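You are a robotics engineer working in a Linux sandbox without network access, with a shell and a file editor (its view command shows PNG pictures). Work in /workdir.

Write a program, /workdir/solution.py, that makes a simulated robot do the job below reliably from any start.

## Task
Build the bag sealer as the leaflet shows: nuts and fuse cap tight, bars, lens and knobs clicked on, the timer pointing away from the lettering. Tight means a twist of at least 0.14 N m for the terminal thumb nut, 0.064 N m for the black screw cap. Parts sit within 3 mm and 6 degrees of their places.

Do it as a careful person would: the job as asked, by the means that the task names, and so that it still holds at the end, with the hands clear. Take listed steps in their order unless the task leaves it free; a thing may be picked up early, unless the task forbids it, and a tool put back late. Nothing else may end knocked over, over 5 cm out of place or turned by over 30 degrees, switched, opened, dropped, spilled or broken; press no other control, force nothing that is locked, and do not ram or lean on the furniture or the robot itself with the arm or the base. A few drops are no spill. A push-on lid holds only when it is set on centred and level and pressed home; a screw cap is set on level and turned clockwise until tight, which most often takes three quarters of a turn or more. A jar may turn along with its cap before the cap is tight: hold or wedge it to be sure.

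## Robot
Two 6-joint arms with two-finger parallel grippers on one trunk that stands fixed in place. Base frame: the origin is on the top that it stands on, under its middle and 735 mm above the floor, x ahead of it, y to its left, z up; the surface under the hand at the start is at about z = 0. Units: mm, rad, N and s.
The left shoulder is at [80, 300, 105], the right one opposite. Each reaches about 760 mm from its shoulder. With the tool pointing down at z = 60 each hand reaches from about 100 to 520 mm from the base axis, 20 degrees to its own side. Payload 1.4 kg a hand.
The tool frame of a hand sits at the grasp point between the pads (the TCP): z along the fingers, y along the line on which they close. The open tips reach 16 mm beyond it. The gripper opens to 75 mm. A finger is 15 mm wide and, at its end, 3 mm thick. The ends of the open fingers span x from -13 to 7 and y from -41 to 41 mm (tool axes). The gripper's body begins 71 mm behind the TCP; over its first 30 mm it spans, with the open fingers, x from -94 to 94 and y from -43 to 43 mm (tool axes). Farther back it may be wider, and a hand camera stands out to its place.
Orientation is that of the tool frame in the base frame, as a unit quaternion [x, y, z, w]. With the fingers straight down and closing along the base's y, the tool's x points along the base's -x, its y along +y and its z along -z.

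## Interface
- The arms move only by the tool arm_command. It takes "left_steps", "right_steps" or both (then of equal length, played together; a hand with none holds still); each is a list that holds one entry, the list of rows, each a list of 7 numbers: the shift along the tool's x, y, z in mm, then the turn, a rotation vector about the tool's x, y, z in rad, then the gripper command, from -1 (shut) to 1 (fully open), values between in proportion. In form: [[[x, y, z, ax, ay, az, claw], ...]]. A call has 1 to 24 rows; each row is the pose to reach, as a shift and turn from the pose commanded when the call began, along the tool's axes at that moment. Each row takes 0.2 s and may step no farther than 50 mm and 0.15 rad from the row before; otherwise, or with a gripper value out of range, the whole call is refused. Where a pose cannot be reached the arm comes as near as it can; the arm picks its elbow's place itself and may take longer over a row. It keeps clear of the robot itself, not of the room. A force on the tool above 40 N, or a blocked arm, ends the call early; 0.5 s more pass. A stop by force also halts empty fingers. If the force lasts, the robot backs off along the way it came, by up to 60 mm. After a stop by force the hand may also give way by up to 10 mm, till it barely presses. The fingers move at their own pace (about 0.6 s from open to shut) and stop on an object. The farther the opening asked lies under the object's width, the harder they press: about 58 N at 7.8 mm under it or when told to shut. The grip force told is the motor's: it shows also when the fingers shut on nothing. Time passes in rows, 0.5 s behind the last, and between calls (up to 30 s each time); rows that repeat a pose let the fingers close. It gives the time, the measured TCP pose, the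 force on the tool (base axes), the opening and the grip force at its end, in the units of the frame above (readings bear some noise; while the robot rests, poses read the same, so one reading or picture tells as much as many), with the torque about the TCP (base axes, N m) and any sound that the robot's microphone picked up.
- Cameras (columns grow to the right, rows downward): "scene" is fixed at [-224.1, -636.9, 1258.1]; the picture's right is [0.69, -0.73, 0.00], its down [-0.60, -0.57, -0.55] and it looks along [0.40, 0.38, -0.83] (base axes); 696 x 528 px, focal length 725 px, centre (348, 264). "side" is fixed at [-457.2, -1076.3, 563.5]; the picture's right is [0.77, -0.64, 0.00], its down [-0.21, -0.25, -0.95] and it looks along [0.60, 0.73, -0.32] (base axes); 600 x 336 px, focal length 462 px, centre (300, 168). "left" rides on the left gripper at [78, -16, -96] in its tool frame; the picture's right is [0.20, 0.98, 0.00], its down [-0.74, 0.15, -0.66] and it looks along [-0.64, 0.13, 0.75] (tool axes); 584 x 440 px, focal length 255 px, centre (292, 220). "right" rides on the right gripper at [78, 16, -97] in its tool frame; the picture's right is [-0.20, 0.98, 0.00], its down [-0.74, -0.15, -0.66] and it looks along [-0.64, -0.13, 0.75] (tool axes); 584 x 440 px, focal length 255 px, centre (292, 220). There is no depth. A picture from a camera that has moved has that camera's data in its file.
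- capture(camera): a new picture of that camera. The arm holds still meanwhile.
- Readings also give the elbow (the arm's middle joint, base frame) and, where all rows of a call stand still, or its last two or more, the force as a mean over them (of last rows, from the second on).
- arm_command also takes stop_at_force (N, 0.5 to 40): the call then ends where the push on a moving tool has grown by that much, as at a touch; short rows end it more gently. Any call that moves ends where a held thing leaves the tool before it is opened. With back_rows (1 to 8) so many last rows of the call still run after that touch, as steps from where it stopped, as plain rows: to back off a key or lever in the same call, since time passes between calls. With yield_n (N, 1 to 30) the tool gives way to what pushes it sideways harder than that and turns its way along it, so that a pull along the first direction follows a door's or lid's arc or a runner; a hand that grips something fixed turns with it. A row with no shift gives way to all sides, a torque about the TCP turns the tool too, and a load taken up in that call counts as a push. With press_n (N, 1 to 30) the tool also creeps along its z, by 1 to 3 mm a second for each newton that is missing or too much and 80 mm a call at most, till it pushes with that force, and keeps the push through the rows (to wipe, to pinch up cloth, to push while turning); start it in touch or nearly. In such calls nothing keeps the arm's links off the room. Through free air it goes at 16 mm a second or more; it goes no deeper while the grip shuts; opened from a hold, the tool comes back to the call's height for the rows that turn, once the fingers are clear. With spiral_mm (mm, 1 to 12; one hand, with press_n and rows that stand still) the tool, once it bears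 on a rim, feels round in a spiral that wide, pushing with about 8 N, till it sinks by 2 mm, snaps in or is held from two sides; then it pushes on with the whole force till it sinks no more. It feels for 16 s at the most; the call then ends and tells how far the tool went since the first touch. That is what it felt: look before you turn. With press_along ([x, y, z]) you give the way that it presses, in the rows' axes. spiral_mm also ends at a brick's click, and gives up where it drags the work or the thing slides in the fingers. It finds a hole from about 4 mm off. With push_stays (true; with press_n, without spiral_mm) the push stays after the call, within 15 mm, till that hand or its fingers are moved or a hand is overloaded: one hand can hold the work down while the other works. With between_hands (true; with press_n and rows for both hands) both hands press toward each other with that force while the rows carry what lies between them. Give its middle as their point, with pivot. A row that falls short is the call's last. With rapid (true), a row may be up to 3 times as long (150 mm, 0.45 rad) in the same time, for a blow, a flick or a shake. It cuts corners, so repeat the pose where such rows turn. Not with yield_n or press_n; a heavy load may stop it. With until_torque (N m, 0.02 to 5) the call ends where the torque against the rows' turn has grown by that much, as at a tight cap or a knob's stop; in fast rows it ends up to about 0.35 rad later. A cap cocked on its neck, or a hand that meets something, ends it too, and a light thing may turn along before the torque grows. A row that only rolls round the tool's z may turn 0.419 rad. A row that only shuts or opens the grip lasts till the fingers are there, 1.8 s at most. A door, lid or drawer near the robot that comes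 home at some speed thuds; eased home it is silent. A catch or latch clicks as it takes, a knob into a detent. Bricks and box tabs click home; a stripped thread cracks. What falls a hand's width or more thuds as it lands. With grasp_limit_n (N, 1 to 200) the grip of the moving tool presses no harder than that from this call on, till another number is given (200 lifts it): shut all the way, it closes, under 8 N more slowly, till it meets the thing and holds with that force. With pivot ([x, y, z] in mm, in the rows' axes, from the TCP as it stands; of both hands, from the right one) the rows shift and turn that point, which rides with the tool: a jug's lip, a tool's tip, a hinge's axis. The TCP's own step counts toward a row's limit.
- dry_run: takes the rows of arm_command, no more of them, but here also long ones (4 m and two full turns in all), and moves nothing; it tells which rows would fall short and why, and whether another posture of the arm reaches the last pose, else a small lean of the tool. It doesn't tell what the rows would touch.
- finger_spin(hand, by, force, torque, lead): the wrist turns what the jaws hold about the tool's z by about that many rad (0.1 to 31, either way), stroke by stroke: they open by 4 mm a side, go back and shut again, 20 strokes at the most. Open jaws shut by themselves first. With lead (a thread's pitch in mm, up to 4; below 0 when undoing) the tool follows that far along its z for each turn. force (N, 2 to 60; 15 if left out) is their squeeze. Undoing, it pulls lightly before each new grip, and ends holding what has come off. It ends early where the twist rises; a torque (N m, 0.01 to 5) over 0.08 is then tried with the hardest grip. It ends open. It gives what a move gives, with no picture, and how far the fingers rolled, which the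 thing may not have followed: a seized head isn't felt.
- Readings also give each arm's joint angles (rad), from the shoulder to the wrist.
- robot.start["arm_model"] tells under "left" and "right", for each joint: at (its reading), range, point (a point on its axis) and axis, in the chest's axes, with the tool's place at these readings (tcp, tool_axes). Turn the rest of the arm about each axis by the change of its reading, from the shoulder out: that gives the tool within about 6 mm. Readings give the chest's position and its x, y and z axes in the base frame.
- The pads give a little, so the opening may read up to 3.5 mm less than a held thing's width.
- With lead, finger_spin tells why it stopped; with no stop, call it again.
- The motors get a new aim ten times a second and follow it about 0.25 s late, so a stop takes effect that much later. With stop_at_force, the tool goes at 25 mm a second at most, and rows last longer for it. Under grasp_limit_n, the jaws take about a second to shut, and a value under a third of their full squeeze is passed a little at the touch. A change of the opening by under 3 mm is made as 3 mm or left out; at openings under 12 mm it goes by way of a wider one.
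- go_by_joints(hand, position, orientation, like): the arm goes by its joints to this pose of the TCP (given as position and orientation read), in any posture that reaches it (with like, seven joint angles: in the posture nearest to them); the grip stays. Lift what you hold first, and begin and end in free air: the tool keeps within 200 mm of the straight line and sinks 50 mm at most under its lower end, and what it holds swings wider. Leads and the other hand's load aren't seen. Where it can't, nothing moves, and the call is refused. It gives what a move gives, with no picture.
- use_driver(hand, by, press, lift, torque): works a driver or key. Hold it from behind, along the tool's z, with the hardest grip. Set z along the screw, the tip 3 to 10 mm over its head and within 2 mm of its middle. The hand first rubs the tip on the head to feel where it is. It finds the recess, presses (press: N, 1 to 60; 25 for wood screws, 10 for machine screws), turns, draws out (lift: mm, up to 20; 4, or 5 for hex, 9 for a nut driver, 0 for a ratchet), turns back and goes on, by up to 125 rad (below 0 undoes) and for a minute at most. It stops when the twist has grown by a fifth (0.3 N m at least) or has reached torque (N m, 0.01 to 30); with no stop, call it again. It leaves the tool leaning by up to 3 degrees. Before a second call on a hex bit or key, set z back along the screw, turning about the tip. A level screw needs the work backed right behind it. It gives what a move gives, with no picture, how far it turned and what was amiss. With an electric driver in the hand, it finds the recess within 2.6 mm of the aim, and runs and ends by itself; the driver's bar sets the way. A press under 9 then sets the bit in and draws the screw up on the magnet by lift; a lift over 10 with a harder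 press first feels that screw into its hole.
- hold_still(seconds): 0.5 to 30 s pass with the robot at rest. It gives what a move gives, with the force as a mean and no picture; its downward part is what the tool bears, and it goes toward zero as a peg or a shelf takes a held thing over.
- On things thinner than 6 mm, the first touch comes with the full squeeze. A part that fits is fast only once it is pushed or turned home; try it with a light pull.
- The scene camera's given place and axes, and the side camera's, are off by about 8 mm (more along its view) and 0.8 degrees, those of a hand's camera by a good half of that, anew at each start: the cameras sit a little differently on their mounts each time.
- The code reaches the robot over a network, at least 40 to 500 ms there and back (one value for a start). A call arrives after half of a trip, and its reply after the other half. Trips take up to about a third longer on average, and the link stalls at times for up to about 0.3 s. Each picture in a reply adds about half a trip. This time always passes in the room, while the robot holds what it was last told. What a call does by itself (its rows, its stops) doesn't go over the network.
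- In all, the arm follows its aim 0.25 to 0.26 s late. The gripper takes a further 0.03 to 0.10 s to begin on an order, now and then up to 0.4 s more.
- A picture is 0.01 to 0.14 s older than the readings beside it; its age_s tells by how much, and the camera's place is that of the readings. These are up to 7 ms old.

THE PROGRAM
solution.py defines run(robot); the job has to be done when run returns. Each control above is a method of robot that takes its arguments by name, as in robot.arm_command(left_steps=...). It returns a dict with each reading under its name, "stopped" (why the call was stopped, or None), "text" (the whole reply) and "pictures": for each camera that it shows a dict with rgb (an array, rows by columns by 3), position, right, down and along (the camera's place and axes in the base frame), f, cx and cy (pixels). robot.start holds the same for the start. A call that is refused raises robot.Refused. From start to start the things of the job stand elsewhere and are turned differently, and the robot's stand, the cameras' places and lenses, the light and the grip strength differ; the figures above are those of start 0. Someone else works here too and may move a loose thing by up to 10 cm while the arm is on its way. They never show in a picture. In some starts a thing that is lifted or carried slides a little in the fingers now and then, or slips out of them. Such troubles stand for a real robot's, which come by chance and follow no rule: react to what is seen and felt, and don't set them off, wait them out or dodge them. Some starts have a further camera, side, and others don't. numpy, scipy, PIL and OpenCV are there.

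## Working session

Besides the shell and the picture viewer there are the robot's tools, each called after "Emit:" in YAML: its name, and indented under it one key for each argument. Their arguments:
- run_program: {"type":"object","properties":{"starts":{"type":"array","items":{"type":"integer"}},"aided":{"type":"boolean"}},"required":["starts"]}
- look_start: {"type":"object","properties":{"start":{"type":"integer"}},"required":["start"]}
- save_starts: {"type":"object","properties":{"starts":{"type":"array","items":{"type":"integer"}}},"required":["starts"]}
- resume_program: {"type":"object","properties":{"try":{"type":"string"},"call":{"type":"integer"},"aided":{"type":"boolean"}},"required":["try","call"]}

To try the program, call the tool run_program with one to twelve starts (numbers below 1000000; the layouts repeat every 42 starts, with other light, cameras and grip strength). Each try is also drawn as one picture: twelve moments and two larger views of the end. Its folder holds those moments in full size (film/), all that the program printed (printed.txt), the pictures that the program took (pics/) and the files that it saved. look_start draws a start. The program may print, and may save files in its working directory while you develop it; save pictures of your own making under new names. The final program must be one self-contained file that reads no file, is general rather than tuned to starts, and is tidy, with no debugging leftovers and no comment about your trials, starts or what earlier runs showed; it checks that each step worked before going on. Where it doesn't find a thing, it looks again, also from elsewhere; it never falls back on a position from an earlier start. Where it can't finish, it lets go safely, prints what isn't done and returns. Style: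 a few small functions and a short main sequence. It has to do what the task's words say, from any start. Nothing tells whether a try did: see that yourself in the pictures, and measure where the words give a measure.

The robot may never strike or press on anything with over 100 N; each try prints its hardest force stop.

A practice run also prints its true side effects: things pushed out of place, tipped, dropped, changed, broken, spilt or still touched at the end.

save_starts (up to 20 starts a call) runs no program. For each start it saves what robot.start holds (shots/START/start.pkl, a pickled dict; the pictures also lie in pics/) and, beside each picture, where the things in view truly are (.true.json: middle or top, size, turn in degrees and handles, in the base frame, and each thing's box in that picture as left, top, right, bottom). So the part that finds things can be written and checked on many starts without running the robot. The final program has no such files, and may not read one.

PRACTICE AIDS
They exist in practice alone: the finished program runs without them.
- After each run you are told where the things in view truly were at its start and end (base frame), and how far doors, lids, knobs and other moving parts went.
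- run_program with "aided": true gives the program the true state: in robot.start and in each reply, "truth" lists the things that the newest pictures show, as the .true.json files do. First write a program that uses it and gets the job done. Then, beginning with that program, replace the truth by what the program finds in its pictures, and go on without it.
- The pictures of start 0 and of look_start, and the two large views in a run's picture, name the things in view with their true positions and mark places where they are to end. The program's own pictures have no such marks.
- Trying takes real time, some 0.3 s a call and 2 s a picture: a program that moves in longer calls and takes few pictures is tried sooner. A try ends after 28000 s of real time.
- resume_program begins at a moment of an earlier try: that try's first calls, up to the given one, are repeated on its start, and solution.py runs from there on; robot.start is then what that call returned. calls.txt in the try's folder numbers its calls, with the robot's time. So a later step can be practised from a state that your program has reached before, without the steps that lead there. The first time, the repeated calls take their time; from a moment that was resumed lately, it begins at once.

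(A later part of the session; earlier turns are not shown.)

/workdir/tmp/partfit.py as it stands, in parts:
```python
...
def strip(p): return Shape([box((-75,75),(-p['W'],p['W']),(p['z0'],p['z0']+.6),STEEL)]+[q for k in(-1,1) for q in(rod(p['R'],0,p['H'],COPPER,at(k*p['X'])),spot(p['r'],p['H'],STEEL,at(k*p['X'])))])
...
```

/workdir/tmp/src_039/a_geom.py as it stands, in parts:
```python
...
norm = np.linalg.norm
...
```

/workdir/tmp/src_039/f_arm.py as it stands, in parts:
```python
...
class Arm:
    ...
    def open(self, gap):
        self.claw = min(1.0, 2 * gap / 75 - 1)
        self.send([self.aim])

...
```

Emit:
run_program:
  starts: [168,169,170,172,173,174,175,176,177,178,179,180]
  aided: false

```text
start 168: the program ran to its end; ended at 3717 s after 1915 calls; force stops 0; side effects: none; picture: runs/039_start168/film.png
truly, at the start (base frame, mm): sealer body middle [277.0, -54.0, 53.0], turned -83.0 degrees; white insulator bar middle [352.0, 306.0, 14.0], turned -88.0 degrees; heating strip middle [406.0, 308.0, 17.0], turned -88.0 degrees; brown non-stick cover middle [458.0, 309.0, 16.0], turned -88.0 degrees; return spring middle [175.0, 240.0, 21.0], turned 144.0 degrees; sealer arm middle [443.0, 8.0, 31.0], turned -93.0 degrees; red hinge pin middle [310.0, -449.0, 15.0], turned -159.0 degrees; fuse middle [285.0, -290.0, 22.0], turned -90.0 degrees; terminal thumb nut middle [236.0, 310.0, 7.0], turned -8.0 degrees; terminal thumb nut middle [470.0, 391.0, 13.0], turned -90.0 degrees; clamp bar middle [405.0, -320.0, 21.0], turned -90.0 degrees; clamp bar middle [453.0, -320.0, 21.0], turned -90.0 degrees; black push knob middle [422.0, -417.0, 23.0], turned -30.0 degrees; black screw cap middle [371.0, -481.0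, 11.0], turned -85.0 degrees; orange lamp lens middle [294.0, -335.0, 14.0], turned -166.0 degrees; white timer knob middle [292.0, -382.0, 15.0], turned 78.0 degrees
truly, at the end (base frame, mm): sealer body middle [277.0, -55.0, 53.0], turned -84.0 degrees; white insulator bar middle [297.0, -120.0, 70.0], turned 96.0 degrees; heating strip middle [296.0, -120.0, 80.0], turned 96.0 degrees; brown non-stick cover middle [297.0, -119.0, 72.0], turned -84.0 degrees; return spring middle [283.0, -6.0, 83.0], turned 77.0 degrees; sealer arm middle [286.0, -26.0, 118.0], turned -83.0 degrees; red hinge pin middle [265.0, 96.0, 92.0], turned -84.0 degrees; terminal thumb nut middle [305.0, -202.0, 89.0], turned -96.0 degrees; terminal thumb nut middle [287.0, -39.0, 89.0], turned 132.0 degrees; clamp bar middle [277.0, -123.0, 79.0], turned 97.0 degrees; clamp bar middle [315.0, -119.0, 79.0], turned 96.0 degrees; black push knob middle [302.0, -156.0, 163.0], turned 24.0 degrees; black screw cap middle [235.0, -19.0, 83.0], turned -148.0 degrees; orange lamp lens middle [238.0, -71.0, 70.0], turned -114.0 degrees; white timer knob middle [233.0, 39.0, 73.0], turned -84.0 degrees; sealer fittings tray middle [365.0, -355.0, 9.0], turned -90.0 degrees
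Looking round anew, as the pin does not come over its place.
Looking round anew, as the pin does not come over its place.
The sealer is built.

start 169: the program ran to its end; ended at 1853 s after 1036 calls; force stops 0; side effects: none; picture: runs/039_start169/film.png
truly, at the start (base frame, mm): sealer body middle [238.0, 60.0, 53.0], turned -115.0 degrees; white insulator bar middle [343.0, 398.0, 14.0], turned -91.0 degrees; heating strip middle [397.0, 396.0, 17.0], turned -91.0 degrees; brown non-stick cover middle [449.0, 395.0, 16.0], turned -91.0 degrees; return spring middle [259.0, 378.0, 27.0], turned -177.0 degrees; sealer arm middle [421.0, 110.0, 31.0], turned -81.0 degrees; red hinge pin middle [365.0, -349.0, 15.0], turned -7.0 degrees; terminal thumb nut middle [470.0, 314.0, 13.0], turned 84.0 degrees; terminal thumb nut middle [269.0, 491.0, 13.0], turned -137.0 degrees; clamp bar middle [405.0, -220.0, 21.0], turned -90.0 degrees; clamp bar middle [453.0, -220.0, 21.0], turned -90.0 degrees; black push knob middle [440.0, -315.0, 23.0], turned -90.0 degrees; black screw cap middle [218.0, -200.0, 12.0], turned 180.0 degrees; orange lamp lens middle [288.0, -333.0, 14.0], turned -27.0 degrees; white timer knob middle [344.0, -189.0, 15.0], turned -135.0 degrees; sealer fittings tray middle [365.0, -255.0, 9.0], turned -90.0 degrees
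truly, at the end (base frame, mm): sealer body middle [238.0, 60.0, 53.0], turned -115.0 degrees; white insulator bar middle [220.0, -6.0, 70.0], turned 65.0 degrees; heating strip middle [219.0, -6.0, 80.0], turned 65.0 degrees; brown non-stick cover middle [220.0, -7.0, 72.0], turned 65.0 degrees; return spring middle [269.0, 98.0, 83.0], turned 96.0 degrees; sealer arm middle [260.0, 80.0, 118.0], turned -115.0 degrees; red hinge pin middle [306.0, 194.0, 92.0], turned -114.0 degrees; terminal thumb nut middle [185.0, -81.0, 89.0], turned -148.0 degrees; clamp bar middle [237.0, -15.0, 79.0], turned -115.0 degrees; clamp bar middle [203.0, 1.0, 79.0], turned -115.0 degrees; black push knob middle [204.0, -38.0, 162.0], turned 4.0 degrees; black screw cap middle [221.0, 112.0, 83.0], turned 89.0 degrees; orange lamp lens middle [196.0, 66.0, 70.0], turned 50.0 degrees; white timer knob middle [250.0, 163.0, 73.0], turned -111.0 degrees; sealer parts tray middle [365.0, 397.0, 9.0], turned -91.0 degrees; sealer fittings tray middle [365.0, -255.0, 9.0], turned -90.0 degrees
The sealer is built.

start 170: the program ran to its end; ended at 2373 s after 1345 calls; force stops 0; side effects: none; picture: runs/039_start170/film.png
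truly, at the start (base frame, mm): sealer body middle [270.0, -28.0, 53.0], turned -93.0 degrees; white insulator bar middle [343.0, 285.0, 14.0], turned -90.0 degrees; heating strip middle [397.0, 285.0, 17.0], turned -90.0 degrees; brown non-stick cover middle [449.0, 285.0, 16.0], turned -90.0 degrees; return spring middle [259.0, 236.0, 27.0], turned 100.0 degrees; sealer arm middle [428.0, -22.0, 31.0], turned -89.0 degrees; red hinge pin middle [363.0, -437.0, 15.0], turned -116.0 degrees; fuse middle [285.0, -290.0, 22.0], turned -90.0 degrees; terminal thumb nut middle [267.0, 357.0, 13.0], turned 134.0 degrees; terminal thumb nut middle [494.0, 363.0, 9.0], turned 100.0 degrees; clamp bar middle [405.0, -320.0, 21.0], turned -90.0 degrees; clamp bar middle [358.0, -323.0, 13.0], turned 63.0 degrees; black push knob middle [469.0, -411.0, 23.0], turned -92.0 degrees; black screw cap middle [441.0, -300.0, 18.0], turned -24.0 degrees; orange lamp lens middle [360.0, -241.0, 8.0], turned 9.0 degrees; white timer knob middle [294.0, -441.0, 15.0], turned 80.0 degrees
truly, at the end (base frame, mm): sealer body middle [270.0, -28.0, 53.0], turned -93.0 degrees; white insulator bar middle [279.0, -96.0, 70.0], turned -93.0 degrees; heating strip middle [280.0, -96.0, 80.0], turned -93.0 degrees; brown non-stick cover middle [279.0, -95.0, 72.0], turned -93.0 degrees; return spring middle [284.0, 19.0, 83.0], turned 53.0 degrees; sealer arm middle [283.0, -1.0, 118.0], turned -93.0 degrees; red hinge pin middle [283.0, 122.0, 92.0], turned -92.0 degrees; terminal thumb nut middle [283.0, -14.0, 89.0], turned 76.0 degrees; terminal thumb nut middle [276.0, -178.0, 89.0], turned -6.0 degrees; clamp bar middle [298.0, -97.0, 79.0], turned 87.0 degrees; clamp bar middle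 [260.0, -95.0, 79.0], turned 88.0 degrees; black push knob middle [275.0, -132.0, 163.0], turned -34.0 degrees; black screw cap middle [235.0, 14.0, 83.0], turned -59.0 degrees; orange lamp lens middle [230.0, -38.0, 70.0], turned -20.0 degrees; white timer knob middle [242.0, 72.0, 73.0], turned -92.0 degrees; sealer fittings tray middle [365.0, -355.0, 9.0], turned -90.0 degrees
The sealer is built.

start 172: the program ran to its end; ended at 2128 s after 1325 calls; force stops 0; side effects: none; picture: runs/039_start172/film.png
truly, at the start (base frame, mm): sealer body middle [292.0, -21.0, 53.0], turned -98.0 degrees; white insulator bar middle [343.0, 285.0, 14.0], turned -90.0 degrees; heating strip middle [397.0, 285.0, 17.0], turned -90.0 degrees; brown non-stick cover middle [449.0, 285.0, 16.0], turned -90.0 degrees; return spring middle [285.0, 198.0, 27.0], turned 77.0 degrees; sealer arm middle [417.0, 0.0, 31.0], turned -89.0 degrees; red hinge pin middle [379.0, -441.0, 15.0], turned -77.0 degrees; fuse middle [276.0, -336.0, 22.0], turned -77.0 degrees; terminal thumb nut middle [273.0, 348.0, 13.0], turned -36.0 degrees; terminal thumb nut middle [494.0, 260.0, 9.0], turned 24.0 degrees; clamp bar middle [400.0, -338.0, 21.0], turned -77.0 degrees; clamp bar middle [447.0, -327.0, 21.0], turned -77.0 degrees; black push knob middle [456.0, -423.0, 23.0], turned -77.0 degrees; black screw cap middle [374.0, -398.0, 18.0], turned -92.0 degrees; orange lamp lens middle [340.0, -293.0, 14.0], turned -171.0 degrees; white timer knob middle [313.0, -339.0, 15.0], turned -164.0 degrees
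truly, at the end (base frame, mm): sealer body middle [292.0, -21.0, 53.0], turned -98.0 degrees; white insulator bar middle [294.0, -90.0, 70.0], turned -98.0 degrees; heating strip middle [294.0, -89.0, 80.0], turned -98.0 degrees; brown non-stick cover middle [295.0, -90.0, 72.0], turned -98.0 degrees; return spring middle [310.0, 24.0, 83.0], turned 42.0 degrees; sealer arm middle [307.0, 4.0, 118.0], turned -98.0 degrees; red hinge pin middle [317.0, 127.0, 92.0], turned -97.0 degrees; terminal thumb nut middle [306.0, -9.0, 89.0], turned -109.0 degrees; terminal thumb nut middle [284.0, -171.0, 89.0], turned -98.0 degrees; clamp bar middle [276.0, -88.0, 79.0], turned 82.0 degrees; clamp bar middle [313.0, -93.0, 79.0], turned 82.0 degrees; black push knob middle [288.0, -125.0, 163.0], turned -8.0 degrees; black screw cap middle [260.0, 23.0, 83.0], turned 161.0 degrees; orange lamp lens middle [251.0, -28.0, 70.0], turned 131.0 degrees; white timer knob middle [272.0, 80.0, 73.0], turned -97.0 degrees; sealer fittings tray middle [369.0, -381.0, 9.0], turned -77.0 degrees
Looking round anew, as the cover is not where it was.
The sealer is built.

start 173: the program ran to its end; ended at 2143 s after 1145 calls; force stops 0; side effects: none; picture: runs/039_start173/film.png
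truly, at the start (base frame, mm): sealer body middle [325.0, 133.0, 53.0], turned -91.0 degrees; white insulator bar middle [363.0, 461.0, 14.0], turned -84.0 degrees; heating strip middle [416.0, 467.0, 17.0], turned -84.0 degrees; brown non-stick cover middle [468.0, 472.0, 16.0], turned -84.0 degrees; return spring middle [142.0, 347.0, 21.0], turned 77.0 degrees; sealer arm middle [463.0, 124.0, 31.0], turned -86.0 degrees; red hinge pin middle [333.0, -289.0, 15.0], turned 107.0 degrees; terminal thumb nut middle [278.0, 496.0, 13.0], turned 95.0 degrees; terminal thumb nut middle [469.0, 388.0, 13.0], turned 29.0 degrees; clamp bar middle [394.0, -163.0, 21.0], turned -93.0 degrees; clamp bar middle [442.0, -165.0, 21.0], turned -93.0 degrees; black push knob middle [425.0, -276.0, 23.0], turned 129.0 degrees; black screw cap middle [253.0, -265.0, 18.0], turned 176.0 degrees; orange lamp lens middle [303.0, -214.0, 14.0], turned -96.0 degrees; white timer knob middle [252.0, -193.0, 15.0], turned -92.0 degrees; sealer fittings tray middle [352.0, -196.0, 9.0], turned -93.0 degrees
truly, at the end (base frame, mm): sealer body middle [325.0, 133.0, 53.0], turned -91.0 degrees; white insulator bar middle [335.0, 64.0, 70.0], turned 89.0 degrees; heating strip middle [335.0, 64.0, 80.0], turned 89.0 degrees; brown non-stick cover middle [335.0, 63.0, 72.0], turned 89.0 degrees; return spring middle [338.0, 180.0, 83.0], turned 105.0 degrees; sealer arm middle [337.0, 159.0, 118.0], turned -91.0 degrees; red hinge pin middle [333.0, 283.0, 92.0], turned -92.0 degrees; terminal thumb nut middle [334.0, -18.0, 89.0], turned -17.0 degrees; terminal thumb nut middle [337.0, 146.0, 89.0], turned -131.0 degrees; clamp bar middle [317.0, 65.0, 79.0], turned -91.0 degrees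; clamp bar middle [354.0, 64.0, 79.0], turned -91.0 degrees; black push knob middle [333.0, 29.0, 163.0], turned -143.0 degrees; black screw cap middle [288.0, 173.0, 83.0], turned -163.0 degrees; orange lamp lens middle [285.0, 121.0, 70.0], turned -12.0 degrees; white timer knob middle [294.0, 231.0, 73.0], turned -93.0 degrees; sealer parts tray middle [384.0, 463.0, 9.0], turned -84.0 degrees
The sealer is built.

start 174: the program ran to its end; ended at 2031 s after 1155 calls; force stops 0; side effects: none; picture: runs/039_start174/film.png
truly, at the start (base frame, mm): sealer body middle [279.0, 63.0, 53.0], turned -89.0 degrees; white insulator bar middle [364.0, 400.0, 14.0], turned -84.0 degrees; heating strip middle [417.0, 405.0, 17.0], turned -84.0 degrees; brown non-stick cover middle [470.0, 365.0, 16.0], turned -82.0 degrees; return spring middle [285.0, 276.0, 21.0], turned -128.0 degrees; sealer arm middle [409.0, 42.0, 31.0], turned -81.0 degrees; red hinge pin middle [309.0, -335.0, 15.0], turned 19.0 degrees; fuse middle [265.0, -205.0, 22.0], turned -87.0 degrees; terminal thumb nut middle [282.0, 417.0, 13.0], turned -80.0 degrees; terminal thumb nut middle [484.0, 474.0, 13.0], turned -19.0 degrees; clamp bar middle [387.0, -229.0, 21.0], turned -88.0 degrees; clamp bar middle [435.0, -227.0, 21.0], turned -88.0 degrees; black push knob middle [441.0, -352.0, 23.0], turned 136.0 degrees; black screw cap middle [268.0, -260.0, 21.0], turned -88.0 degrees; orange lamp lens middle [563.0, -265.0, 8.0], turned -164.0 degrees; white timer knob middle [342.0, -236.0, 15.0], turned -115.0 degrees
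truly, at the end (base frame, mm): sealer body middle [280.0, 63.0, 53.0], turned -89.0 degrees; white insulator bar middle [293.0, -4.0, 70.0], turned 91.0 degrees; heating strip middle [293.0, -4.0, 80.0], turned 91.0 degrees; brown non-stick cover middle [292.0, -4.0, 72.0], turned 91.0 degrees; sealer arm middle [291.0, 90.0, 118.0], turned -89.0 degrees; red hinge pin middle [282.0, 213.0, 92.0], turned -89.0 degrees; terminal thumb nut middle [295.0, -87.0, 89.0], turned -138.0 degrees; clamp bar middle [312.0, -4.0, 79.0], turned -89.0 degrees; clamp bar middle [274.0, -5.0, 79.0], turned -89.0 degrees; black push knob middle [293.0, -40.0, 162.0], turned -163.0 degrees; black screw cap middle [242.0, 102.0, 83.0], turned -103.0 degrees; orange lamp lens middle [240.0, 50.0, 70.0], turned -104.0 degrees; white timer knob middle [244.0, 160.0, 73.0], turned -90.0 degrees; sealer parts tray middle [385.0, 402.0, 9.0], turned -84.0 degrees; sealer fittings tray middle [348.0, -266.0, 9.0], turned -88.0 degrees; yellow t-shirt middle [199.0, 786.0, 35.0], its own corners (two of the hem, then the upper outer ends) [[223.0, 726.0, 1.0], [176.0, 777.0, 1.0], [210.0, 892.0, 1.0], [238.0, 811.0, 1.0]], the middle of its top edge [220.0, 802.0, 77.0], 17% lying open
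The sealer is built.

start 175: the program ran to its end; ended at 2854 s after 1556 calls; force stops 0; side effects: none; picture: runs/039_start175/film.png
truly, at the start (base frame, mm): sealer body middle [245.0, 127.0, 53.0], turned 92.0 degrees; white insulator bar middle [343.0, 435.0, 14.0], turned -90.0 degrees; heating strip middle [397.0, 435.0, 17.0], turned -90.0 degrees; brown non-stick cover middle [449.0, 435.0, 16.0], turned -90.0 degrees; return spring middle [209.0, 351.0, 21.0], turned -32.0 degrees; sealer arm middle [441.0, 92.0, 31.0], turned -86.0 degrees; red hinge pin middle [346.0, -247.0, 15.0], turned 130.0 degrees; terminal thumb nut middle [256.0, 512.0, 13.0], turned -164.0 degrees; terminal thumb nut middle [494.0, 410.0, 9.0], turned 25.0 degrees; clamp bar middle [401.0, -185.0, 21.0], turned -91.0 degrees; clamp bar middle [449.0, -185.0, 21.0], turned -91.0 degrees; black push knob middle [434.0, -280.0, 23.0], turned -91.0 degrees; black screw cap middle [264.0, -169.0, 17.0], turned 78.0 degrees; orange lamp lens middle [263.0, -253.0, 14.0], turned 50.0 degrees; white timer knob middle [334.0, -147.0, 15.0], turned -142.0 degrees; sealer fittings tray middle [360.0, -219.0, 9.0], turned -91.0 degrees
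truly, at the end (base frame, mm): sealer body middle [245.0, 127.0, 53.0], turned 92.0 degrees; white insulator bar middle [230.0, 195.0, 70.0], turned 92.0 degrees; heating strip middle [231.0, 195.0, 80.0], turned 92.0 degrees; brown non-stick cover middle [230.0, 193.0, 72.0], turned 92.0 degrees; return spring middle [234.0, 79.0, 83.0], turned -136.0 degrees; sealer arm middle [233.0, 100.0, 118.0], turned 92.0 degrees; red hinge pin middle [245.0, -23.0, 92.0], turned 91.0 degrees; terminal thumb nut middle [228.0, 277.0, 89.0], turned 69.0 degrees; terminal thumb nut middle [233.0, 113.0, 89.0], turned 6.0 degrees; clamp bar middle [249.0, 195.0, 79.0], turned -88.0 degrees; clamp bar middle [212.0, 194.0, 79.0], turned -88.0 degrees; black push knob middle [228.0, 230.0, 163.0], turned -59.0 degrees; black screw cap middle [283.0, 88.0, 83.0], turned 18.0 degrees; white timer knob middle [281.0, 30.0, 73.0], turned 93.0 degrees; sealer parts tray middle [365.0, 435.0, 9.0], turned -90.0 degrees; sealer fittings tray middle [360.0, -219.0, 9.0], turned -91.0 degrees
Looking round anew, as the nut is not where it was.
The sealer is built.

start 176: the program ran to its end; ended at 2153 s after 1317 calls; force stops 0; side effects: none; picture: runs/039_start176/film.png
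truly, at the start (base frame, mm): sealer body middle [216.0, 81.0, 53.0], turned -74.0 degrees; white insulator bar middle [293.0, 392.0, 14.0], turned -90.0 degrees; heating strip middle [347.0, 393.0, 17.0], turned -90.0 degrees; brown non-stick cover middle [399.0, 393.0, 16.0], turned -90.0 degrees; return spring middle [216.0, 311.0, 27.0], turned 60.0 degrees; sealer arm middle [365.0, 100.0, 31.0], turned -88.0 degrees; red hinge pin middle [262.0, -350.0, 15.0], turned 114.0 degrees; fuse middle [204.0, -204.0, 22.0], turned -80.0 degrees; terminal thumb nut middle [420.0, 482.0, 13.0], turned -99.0 degrees; terminal thumb nut middle [218.0, 458.0, 13.0], turned 2.0 degrees; clamp bar middle [327.0, -213.0, 21.0], turned -80.0 degrees; clamp bar middle [375.0, -204.0, 21.0], turned -80.0 degrees; black push knob middle [398.0, -301.0, 23.0], turned 65.0 degrees; black screw cap middle [282.0, -275.0, 18.0], turned -175.0 degrees; orange lamp lens middle [199.0, -333.0, 14.0], turned 128.0 degrees; white timer knob middle [229.0, -262.0, 15.0], turned 15.0 degrees
truly, at the end (base frame, mm): sealer body middle [216.0, 81.0, 53.0], turned -74.0 degrees; white insulator bar middle [246.0, 19.0, 70.0], turned 106.0 degrees; heating strip middle [246.0, 19.0, 80.0], turned 106.0 degrees; brown non-stick cover middle [246.0, 19.0, 72.0], turned 106.0 degrees; return spring middle [215.0, 130.0, 83.0], turned 60.0 degrees; sealer arm middle [221.0, 110.0, 118.0], turned -74.0 degrees; red hinge pin middle [180.0, 227.0, 92.0], turned -74.0 degrees; terminal thumb nut middle [224.0, 97.0, 89.0], turned 109.0 degrees; terminal thumb nut middle [269.0, -60.0, 89.0], turned -106.0 degrees; clamp bar middle [265.0, 24.0, 79.0], turned -74.0 degrees; clamp bar middle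 [228.0, 13.0, 79.0], turned -74.0 degrees; black push knob middle [256.0, -15.0, 163.0], turned 111.0 degrees; black screw cap middle [170.0, 109.0, 83.0], turned -168.0 degrees; orange lamp lens middle [181.0, 58.0, 70.0], turned 164.0 degrees; white timer knob middle [157.0, 166.0, 73.0], turned -74.0 degrees; sealer parts tray middle [315.0, 392.0, 9.0], turned -90.0 degrees
Looking round anew, as the nut is not where it was.
The sealer is built.

start 177: the program ran to its end; ended at 1834 s after 1073 calls; force stops 0; side effects: none; picture: runs/039_start177/film.png
truly, at the start (base frame, mm): sealer body middle [248.0, 74.0, 53.0], turned -86.0 degrees; white insulator bar middle [346.0, 400.0, 14.0], turned -90.0 degrees; heating strip middle [400.0, 401.0, 17.0], turned -90.0 degrees; brown non-stick cover middle [453.0, 375.0, 16.0], turned 74.0 degrees; return spring middle [200.0, 322.0, 21.0], turned -178.0 degrees; sealer arm middle [399.0, 65.0, 31.0], turned -99.0 degrees; red hinge pin middle [335.0, -354.0, 14.0], turned 33.0 degrees; terminal thumb nut middle [261.0, 475.0, 13.0], turned 96.0 degrees; terminal thumb nut middle [293.0, 400.0, 13.0], turned -90.0 degrees; clamp bar middle [405.0, -220.0, 21.0], turned -90.0 degrees; clamp bar middle [453.0, -220.0, 21.0], turned -90.0 degrees; black push knob middle [440.0, -315.0, 23.0], turned -90.0 degrees; black screw cap middle [346.0, -268.0, 18.0], turned 87.0 degrees; orange lamp lens middle [192.0, -219.0, 8.0], turned 105.0 degrees; white timer knob middle [343.0, -215.0, 15.0], turned -90.0 degrees; sealer fittings tray middle [365.0, -255.0, 9.0], turned -90.0 degrees
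truly, at the end (base frame, mm): sealer body middle [248.0, 74.0, 53.0], turned -86.0 degrees; white insulator bar middle [265.0, 7.0, 70.0], turned 94.0 degrees; heating strip middle [265.0, 7.0, 80.0], turned 94.0 degrees; brown non-stick cover middle [266.0, 8.0, 72.0], turned -86.0 degrees; return spring middle [257.0, 122.0, 83.0], turned 78.0 degrees; sealer arm middle [258.0, 102.0, 118.0], turned -86.0 degrees; red hinge pin middle [242.0, 224.0, 92.0], turned -84.0 degrees; clamp bar middle [284.0, 9.0, 79.0], turned -86.0 degrees; clamp bar middle [246.0, 6.0, 79.0], turned -86.0 degrees; black push knob middle [267.0, -28.0, 163.0], turned -25.0 degrees; black screw cap middle [208.0, 111.0, 83.0], turned -162.0 degrees; orange lamp lens middle [209.0, 59.0, 70.0], turned -150.0 degrees; white timer knob middle [208.0, 169.0, 73.0], turned -87.0 degrees; sealer parts tray middle [368.0, 401.0, 9.0], turned -90.0 degrees; sealer fittings tray middle [365.0, -255.0, 9.0], turned -90.0 degrees; arm rest middle [401.0, 76.0, 10.0], turned -99.0 degrees
The sealer is built.

start 178: the program ran to its end; ended at 2899 s after 1549 calls; force stops 0; side effects: none; picture: runs/039_start178/film.png
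truly, at the start (base frame, mm): sealer body middle [247.0, -32.0, 53.0], turned -78.0 degrees; white insulator bar middle [343.0, 285.0, 14.0], turned -90.0 degrees; heating strip middle [397.0, 285.0, 17.0], turned -90.0 degrees; brown non-stick cover middle [449.0, 285.0, 16.0], turned -90.0 degrees; return spring middle [206.0, 234.0, 21.0], turned -62.0 degrees; sealer arm middle [386.0, -19.0, 31.0], turned -92.0 degrees; red hinge pin middle [236.0, -446.0, 15.0], turned 128.0 degrees; fuse middle [248.0, -282.0, 22.0], turned -90.0 degrees; terminal thumb nut middle [256.0, 309.0, 13.0], turned 52.0 degrees; terminal thumb nut middle [494.0, 374.0, 9.0], turned -164.0 degrees; clamp bar middle [324.0, -329.0, 13.0], turned -139.0 degrees; clamp bar middle [417.0, -311.0, 21.0], turned -90.0 degrees; black push knob middle [432.0, -404.0, 23.0], turned -74.0 degrees; black screw cap middle [249.0, -337.0, 21.0], turned -90.0 degrees; orange lamp lens middle [349.0, -490.0, 8.0], turned 136.0 degrees; white timer knob middle [324.0, -261.0, 15.0], turned 60.0 degrees
truly, at the end (base frame, mm): sealer body middle [247.0, -32.0, 53.0], turned -78.0 degrees; heating strip middle [273.0, -96.0, 80.0], turned -78.0 degrees; brown non-stick cover middle [274.0, -95.0, 72.0], turned -78.0 degrees; return spring middle [250.0, 17.0, 83.0], turned 70.0 degrees; sealer arm middle [253.0, -3.0, 118.0], turned -79.0 degrees; red hinge pin middle [223.0, 117.0, 92.0], turned -79.0 degrees; fuse middle [204.0, 0.0, 78.0], turned -22.0 degrees; clamp bar middle [254.0, -100.0, 79.0], turned -79.0 degrees; clamp bar middle [291.0, -92.0, 79.0], turned 102.0 degrees; black push knob middle [278.0, -131.0, 162.0], turned -2.0 degrees; black screw cap middle [203.0, 0.0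, 83.0], turned 13.0 degrees; orange lamp lens middle [211.0, -52.0, 70.0], turned -18.0 degrees; white timer knob middle [195.0, 58.0, 73.0], turned -79.0 degrees; sealer fittings tray middle [329.0, -347.0, 9.0], turned -90.0 degrees; sealer parts tray middle [365.0, 285.0, 9.0], turned -90.0 degrees; yellow t-shirt middle [199.0, 686.0, 35.0], its own corners (two of the hem, then the upper outer ends) [[223.0, 626.0, 1.0], [176.0, 677.0, 1.0], [210.0, 792.0, 1.0], [238.0, 711.0, 1.0]], the middle of its top edge [220.0, 702.0, 77.0], 17% lying open
Looking round anew, as the fingers did not get round the lens.
The sealer is built.

start 179: the program ran to its end; ended at 2453 s after 1401 calls; force stops 0; side effects: none; picture: runs/039_start179/film.png
truly, at the start (base frame, mm): sealer body middle [317.0, 103.0, 53.0], turned -91.0 degrees; white insulator bar middle [351.0, 450.0, 14.0], turned -86.0 degrees; heating strip middle [404.0, 454.0, 17.0], turned -86.0 degrees; brown non-stick cover middle [456.0, 457.0, 16.0], turned -86.0 degrees; return spring middle [317.0, 374.0, 27.0], turned -4.0 degrees; sealer arm middle [445.0, 128.0, 31.0], turned -82.0 degrees; red hinge pin middle [255.0, -227.0, 15.0], turned -85.0 degrees; terminal thumb nut middle [280.0, 540.0, 13.0], turned -56.0 degrees; terminal thumb nut middle [263.0, 459.0, 13.0], turned -154.0 degrees; clamp bar middle [405.0, -170.0, 21.0], turned -90.0 degrees; clamp bar middle [453.0, -170.0, 21.0], turned -90.0 degrees; black push knob middle [440.0, -265.0, 23.0], turned -90.0 degrees; black screw cap middle [282.0, -288.0, 18.0], turned 55.0 degrees; orange lamp lens middle [323.0, -121.0, 14.0], turned 11.0 degrees; white timer knob middle [347.0, -199.0, 15.0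], turned 95.0 degrees; sealer fittings tray middle [365.0, -205.0, 9.0], turned -90.0 degrees
truly, at the end (base frame, mm): sealer body middle [317.0, 102.0, 53.0], turned -91.0 degrees; white insulator bar middle [328.0, 34.0, 70.0], turned 89.0 degrees; heating strip middle [327.0, 34.0, 80.0], turned 89.0 degrees; brown non-stick cover middle [329.0, 35.0, 72.0], turned 89.0 degrees; return spring middle [329.0, 149.0, 83.0], turned -33.0 degrees; sealer arm middle [329.0, 129.0, 118.0], turned -91.0 degrees; red hinge pin middle [325.0, 252.0, 92.0], turned -92.0 degrees; terminal thumb nut middle [329.0, 116.0, 89.0], turned 138.0 degrees; clamp bar middle [346.0, 34.0, 79.0], turned -91.0 degrees; clamp bar middle [309.0, 34.0, 79.0], turned -91.0 degrees; black push knob middle [325.0, -1.0, 163.0], turned -28.0 degrees; black screw cap middle [281.0, 143.0, 83.0], turned -167.0 degrees; orange lamp lens middle [277.0, 91.0, 70.0], turned -12.0 degrees; white timer knob middle [286.0, 201.0, 73.0], turned -91.0 degrees; sealer parts tray middle [372.0, 452.0, 9.0], turned -86.0 degrees; sealer fittings tray middle [365.0, -205.0, 9.0], turned -90.0 degrees
Looking round anew, as the cover is not where it was.
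The sealer is built.

start 180: the program ran to its end; ended at 2044 s after 1102 calls; force stops 0; side effects: none; picture: runs/039_start180/film.png
truly, at the start (base frame, mm): sealer body middle [257.0, 101.0, 53.0], turned -84.0 degrees; white insulator bar middle [355.0, 453.0, 14.0], turned -90.0 degrees; heating strip middle [409.0, 452.0, 17.0], turned -90.0 degrees; brown non-stick cover middle [449.0, 498.0, 16.0], turned 87.0 degrees; return spring middle [212.0, 321.0, 21.0], turned 145.0 degrees; sealer arm middle [434.0, 146.0, 31.0], turned -94.0 degrees; red hinge pin middle [337.0, -327.0, 15.0], turned -165.0 degrees; terminal thumb nut middle [237.0, 545.0, 10.0], turned 96.0 degrees; terminal thumb nut middle [302.0, 453.0, 13.0], turned -90.0 degrees; clamp bar middle [383.0, -180.0, 21.0], turned -89.0 degrees; clamp bar middle [431.0, -179.0, 21.0], turned -89.0 degrees; black push knob middle [414.0, -304.0, 23.0], turned 23.0 degrees; black screw cap middle [247.0, -239.0, 18.0], turned 26.0 degrees; orange lamp lens middle [304.0, -230.0, 14.0], turned -178.0 degrees; white timer knob middle [326.0, -133.0, 15.0], turned -178.0 degrees; sealer fittings tray middle [343.0, -215.0, 9.0], turned -89.0 degrees
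truly, at the end (base frame, mm): sealer body middle [257.0, 101.0, 53.0], turned -84.0 degrees; white insulator bar middle [277.0, 34.0, 70.0], turned 96.0 degrees; heating strip middle [276.0, 35.0, 80.0], turned 96.0 degrees; brown non-stick cover middle [277.0, 34.0, 72.0], turned -84.0 degrees; return spring middle [264.0, 149.0, 83.0], turned 47.0 degrees; sealer arm middle [266.0, 129.0, 118.0], turned -84.0 degrees; red hinge pin middle [247.0, 251.0, 92.0], turned -84.0 degrees; terminal thumb nut middle [285.0, -47.0, 89.0], turned -143.0 degrees; clamp bar middle [258.0, 33.0, 79.0], turned -84.0 degrees; clamp bar middle [295.0, 37.0, 79.0], turned -84.0 degrees; black push knob middle [279.0, -1.0, 163.0], turned 149.0 degrees; black screw cap middle [216.0, 137.0, 83.0], turned 174.0 degrees; orange lamp lens middle [219.0, 85.0, 70.0], turned -128.0 degrees; white timer knob middle [214.0, 195.0, 73.0], turned -84.0 degrees; sealer parts tray middle [377.0, 453.0, 9.0], turned -90.0 degrees; sealer fittings tray middle [343.0, -215.0, 9.0], turned -89.0 degrees
The sealer is built.
```

```bash
cd /workdir && ls runs/039_start168 && ls runs/039_start168/film | head -20 && ls runs/039_start168/pics | tail -5 && head -c 1500 runs/039_start168/calls.txt && cat runs/039_start168/printed.txt
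```

```text
calls.txt
film
film.png
pics
printed.txt
solution.py
00_0s.png
01_68s.png
02_169s.png
03_333s.png
04_639s.png
05_888s.png
06_1355s.png
07_1848s.png
08_2417s.png
09_2820s.png
10_3292s.png
11_3717s.png
990_right.png
996_right.json
996_right.png
999_right.json
999_right.png
1 1.1 s go_by_joints
2 3.1 s arm_command
3 4.2 s go_by_joints
4 5.4 s arm_command
5 6.5 s go_by_joints
6 8.5 s arm_command
7 9.6 s go_by_joints
8 10.8 s arm_command
9 12.8 s arm_command
10 13.9 s go_by_joints
11 14.3 s capture
12 16.0 s arm_command
13 17.1 s go_by_joints
14 17.5 s capture
15 19.9 s arm_command
16 20.9 s go_by_joints
17 21.2 s capture
18 23.2 s arm_command
19 24.3 s go_by_joints
20 24.7 s capture
21 26.7 s arm_command
22 27.9 s go_by_joints
23 28.2 s capture
24 30.3 s arm_command
25 31.4 s go_by_joints
26 31.8 s capture
27 36.0 s arm_command
28 37.0 s go_by_joints
29 37.4 s capture
30 43.0 s arm_command
31 44.1 s go_by_joints
32 44.5 s capture
33 49.4 s arm_command
34 50.5 s go_by_joints
35 50.9 s capture
36 54.5 s arm_command
37 55.6 s go_by_joints
38 55.9 s capture
39 57.8 s arm_command
40 59.1 s go_by_joints
41 59.4 s capture
42 61.5 s arm_command
43 62.6 s go_by_joints
44 63.1 s capture
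45 65.0 s arm_command
46 66.1 s go_by_joints
47 66.5 s capture
48 68.4 s arm_command
49 69.4 s go_by_joints
50 69.8 s capture
51 72.3 s arm_command
52 73.4 s go_by_joints
53 78.7 s arm_command
54 79.8 s go_by_joints
55 80.2 s capture
56 81.8 s arm_command
57 82.9 s go_by_joints
58 83.3 s capture
59 85.6 s arm_command
60 86.7 s go_by_joints
61 87.0 s capture
62 89.0 s arm_command
63 90.1 s go_by_joints
64 90.5 s capture
65 92.6 s arm_command
66 93.6 s go_by_joints
67 94.0 s capture
68 96.2 s arm_command
69 97.3 s go_by_joints
70 97.6 s capture
71 101.7 s arm_command
72 102.8Looking round anew, as the pin does not come over its place.
Looking round anew, as the pin does not come over its place.
The sealer is built.
```

View /workdir/runs/039_start178/film.png

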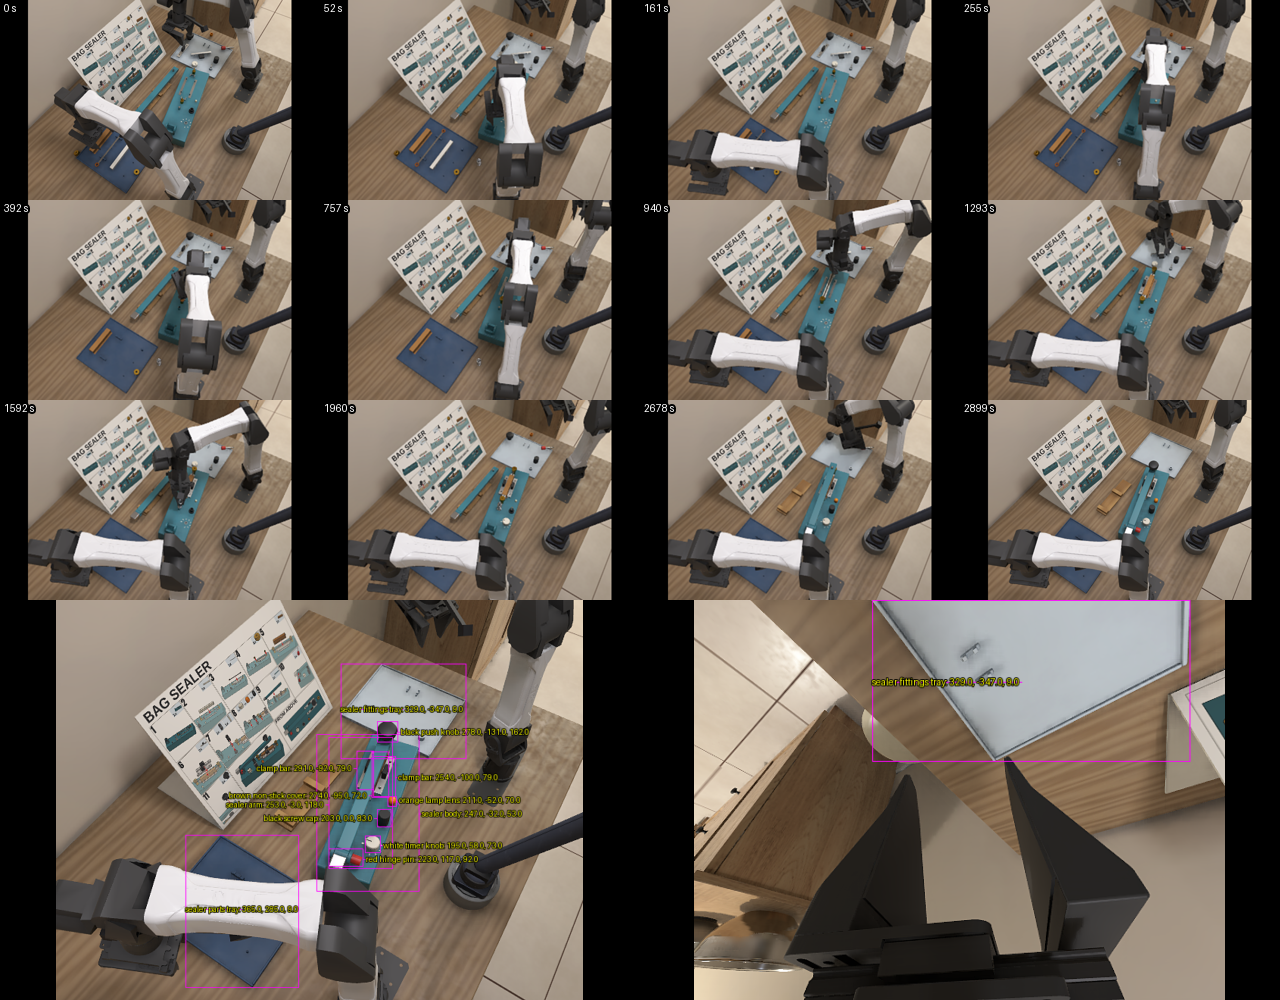

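```bash
cd /workdir && cat > tmp/chk.py <<'E'
import numpy as np, sys
NOM = {'ins':[(68,12,70)],'strip':[(68,12,80)],'cover':[(68,12,72)],'spring':[(-48,12,83)],'arm':[(-26.5,12,118)],'pin':[(-150,6,92)],
       'nut':[(150,12,89),(-14,12,89)],'bar':[(68,30.8,79),(68,-6.8,79)],'knob':[(103.8,12,162.5)],'cap':[(-40,-37,83)],'fuse':[(-40,-37,78)],'lens':[(12,-40,70)],'timer':[(-98,-33,73)]}
def check(start, text):
    rows=[r.split() for r in text.split(';')]
    bx,by,ba=map(float,rows[0][1:4])
    best=None
    for da in np.linspace(-.5,.5,11):
        a=np.radians(ba+da); R=np.array([[np.cos(a),np.sin(a)],[-np.sin(a),np.cos(a)]])
        out=[]
        for r in rows[1:]:
            p=np.r_[R@(np.array(r[1:3],float)-[bx,by]),float(r[3])]
            d=min((p-n for n in NOM[r[0]]),key=np.linalg.norm)
            t=(float(r[4])-ba-da+180)%360-180 if len(r)>4 else None
            if t is not None and r[0] not in('timer','arm'): t=(t+90)%180-90
            out.append((r[0],d,t))
        s=sum(d@d for _,d,_ in out)
        if best is None or s<best[0]: best=(s,out)
    out=best[1]; w=max(out,key=lambda o:np.linalg.norm(o[1])); wt=max((o for o in out if o[2] is not None),key=lambda o:abs(o[2]))
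    names=[o[0] for o in out]; want='ins strip nut nut cover bar bar spring timer lens cap arm pin knob'.split()
    for n in names:
        if n in want: want.remove(n)
    print(start,'worst %s %.1f mm'%(w[0],np.linalg.norm(w[1])),w[1].round(1),'| worst turn %s %.1f'%(wt[0],wt[2]),'| not listed:',want)
for line in open(sys.argv[1]):
    if line.strip(): check(*line.strip().split(':'))
E
cat > tmp/end039.txt <<'E'
168:body 277 -55 -84;ins 297 -120 70 96;strip 296 -120 80 96;cover 297 -119 72 -84;spring 283 -6 83;arm 286 -26 118 -83;pin 265 96 92 -84;nut 305 -202 89;nut 287 -39 89;bar 277 -123 79 97;bar 315 -119 79 96;knob 302 -156 163;cap 235 -19 83;lens 238 -71 70;timer 233 39 73 -84
169:body 238 60 -115;ins 220 -6 70 65;strip 219 -6 80 65;cover 220 -7 72 65;spring 269 98 83;arm 260 80 118 -115;pin 306 194 92 -114;nut 185 -81 89;bar 237 -15 79 -115;bar 203 1 79 -115;knob 204 -38 162;cap 221 112 83;lens 196 66 70;timer 250 163 73 -111
170:body 270 -28 -93;ins 279 -96 70 -93;strip 280 -96 80 -93;cover 279 -95 72 -93;spring 284 19 83;arm 283 -1 118 -93;pin 283 122 92 -92;nut 283 -14 89;nut 276 -178 89;bar 298 -97 79 87;bar 260 -95 79 88;knob 275 -132 163;cap 235 14 83;lens 230 -38 70;timer 242 72 73 -92
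172:body 292 -21 -98;ins 294 -90 70 -98;strip 294 -89 80 -98;cover 295 -90 72 -98;spring 310 24 83;arm 307 4 118 -98;pin 317 127 92 -97;nut 306 -9 89;nut 284 -171 89;bar 276 -88 79 82;bar 313 -93 79 82;knob 288 -125 163;cap 260 23 83;lens 251 -28 70;timer 272 80 73 -97
173:body 325 133 -91;ins 335 64 70 89;strip 335 64 80 89;cover 335 63 72 89;spring 338 180 83;arm 337 159 118 -91;pin 333 283 92 -92;nut 334 -18 89;nut 337 146 89;bar 317 65 79 -91;bar 354 64 79 -91;knob 333 29 163;cap 288 173 83;lens 285 121 70;timer 294 231 73 -93
174:body 280 63 -89;ins 293 -4 70 91;strip 293 -4 80 91;cover 292 -4 72 91;arm 291 90 118 -89;pin 282 213 92 -89;nut 295 -87 89;bar 312 -4 79 -89;bar 274 -5 79 -89;knob 293 -40 162;cap 242 102 83;lens 240 50 70;timer 244 160 73 -90
175:body 245 127 92;ins 230 195 70 92;strip 231 195 80 92;cover 230 193 72 92;spring 234 79 83;arm 233 100 118 92;pin 245 -23 92 91;nut 228 277 89;nut 233 113 89;bar 249 195 79 -88;bar 212 194 79 -88;knob 228 230 163;cap 283 88 83;timer 281 30 73 93
176:body 216 81 -74;ins 246 19 70 106;strip 246 19 80 106;cover 246 19 72 106;spring 215 130 83;arm 221 110 118 -74;pin 180 227 92 -74;nut 224 97 89;nut 269 -60 89;bar 265 24 79 -74;bar 228 13 79 -74;knob 256 -15 163;cap 170 109 83;lens 181 58 70;timer 157 166 73 -74
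177:body 248 74 -86;ins 265 7 70 94;strip 265 7 80 94;cover 266 8 72 -86;spring 257 122 83;arm 258 102 118 -86;pin 242 224 92 -84;bar 284 9 79 -86;bar 246 6 79 -86;knob 267 -28 163;cap 208 111 83;lens 209 59 70;timer 208 169 73 -87
178:body 247 -32 -78;strip 273 -96 80 -78;cover 274 -95 72 -78;spring 250 17 83;arm 253 -3 118 -79;pin 223 117 92 -79;fuse 204 0 78;bar 254 -100 79 -79;bar 291 -92 79 102;knob 278 -131 162;cap 203 0 83;lens 211 -52 70;timer 195 58 73 -79
179:body 317 102 -91;ins 328 34 70 89;strip 327 34 80 89;cover 329 35 72 89;spring 329 149 83;arm 329 129 118 -91;pin 325 252 92 -92;nut 329 116 89;bar 346 34 79 -91;bar 309 34 79 -91;knob 325 -1 163;cap 281 143 83;lens 277 91 70;timer 286 201 73 -91
180:body 257 101 -84;ins 277 34 70 96;strip 276 35 80 96;cover 277 34 72 -84;spring 264 149 83;arm 266 129 118 -84;pin 247 251 92 -84;nut 285 -47 89;bar 258 33 79 -84;bar 295 37 79 -84;knob 279 -1 163;cap 216 137 83;lens 219 85 70;timer 214 195 73 -84
E
python3 tmp/chk.py tmp/end039.txt
cat > tmp/last.py <<'E'
"""Montage of the hand pictures, near the end of each try, that show the body best."""
import sys, glob, os, re, numpy as np
from PIL import Image, ImageDraw
run=sys.argv[1]; back=int(sys.argv[2]); starts=sys.argv[3:]
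tiles=[]
for s in starts:
    fs=sorted(glob.glob(f'runs/{run}_start{s}/pics/*.png'),key=lambda f:int(os.path.basename(f).split('_')[0]))
    f=fs[-back]; im=Image.open(f).convert('RGB'); ImageDraw.Draw(im).text((4,4),s+' '+os.path.basename(f),fill=(255,255,0)); tiles.append(im.resize((584,440)))
c=3; W=Image.new('RGB',(584*c,440*((len(tiles)+c-1)//c)))
for k,t in enumerate(tiles): W.paste(t,(584*(k%c),440*(k//c)))
W.save('tmp/m.png')
E
python3 tmp/last.py 039 3 169 174 175 177 178 179
```

```text
168 worst cover 2.2 mm [-2.1  0.6  0. ] | worst turn ins -0.5 | not listed: []
169 worst knob 1.5 mm [-0.6 -1.2 -0.5] | worst turn timer 4.1 | not listed: ['nut']
170 worst knob 2.3 mm [-0.1 -2.3  0.5] | worst turn bar 0.6 | not listed: []
172 worst knob 2.1 mm [-0.2 -2.   0.5] | worst turn pin 0.7 | not listed: []
173 worst knob 1.9 mm [ 0.  -1.8  0.5] | worst turn timer -1.8 | not listed: []
174 worst cover 1.6 mm [-0.8 -1.4  0. ] | worst turn timer -1.2 | not listed: ['nut', 'spring']
175 worst cover 1.6 mm [-1.5  0.6  0. ] | worst turn pin -1.1 | not listed: ['lens']
176 worst nut 0.8 mm [0.8 0.1 0. ] | worst turn ins 0.0 | not listed: []
177 worst cover 1.2 mm [-0.8  0.9  0. ] | worst turn pin 1.6 | not listed: ['nut', 'nut']
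178 worst cover 2.1 mm [-0.9  1.9  0. ] | worst turn strip 0.5 | not listed: ['ins', 'nut', 'nut']
179 worst knob 2.3 mm [-1.  -2.   0.5] | worst turn pin -0.9 | not listed: ['nut']
180 worst knob 1.1 mm [-0.  -1.   0.5] | worst turn ins -0.1 | not listed: ['nut']
```

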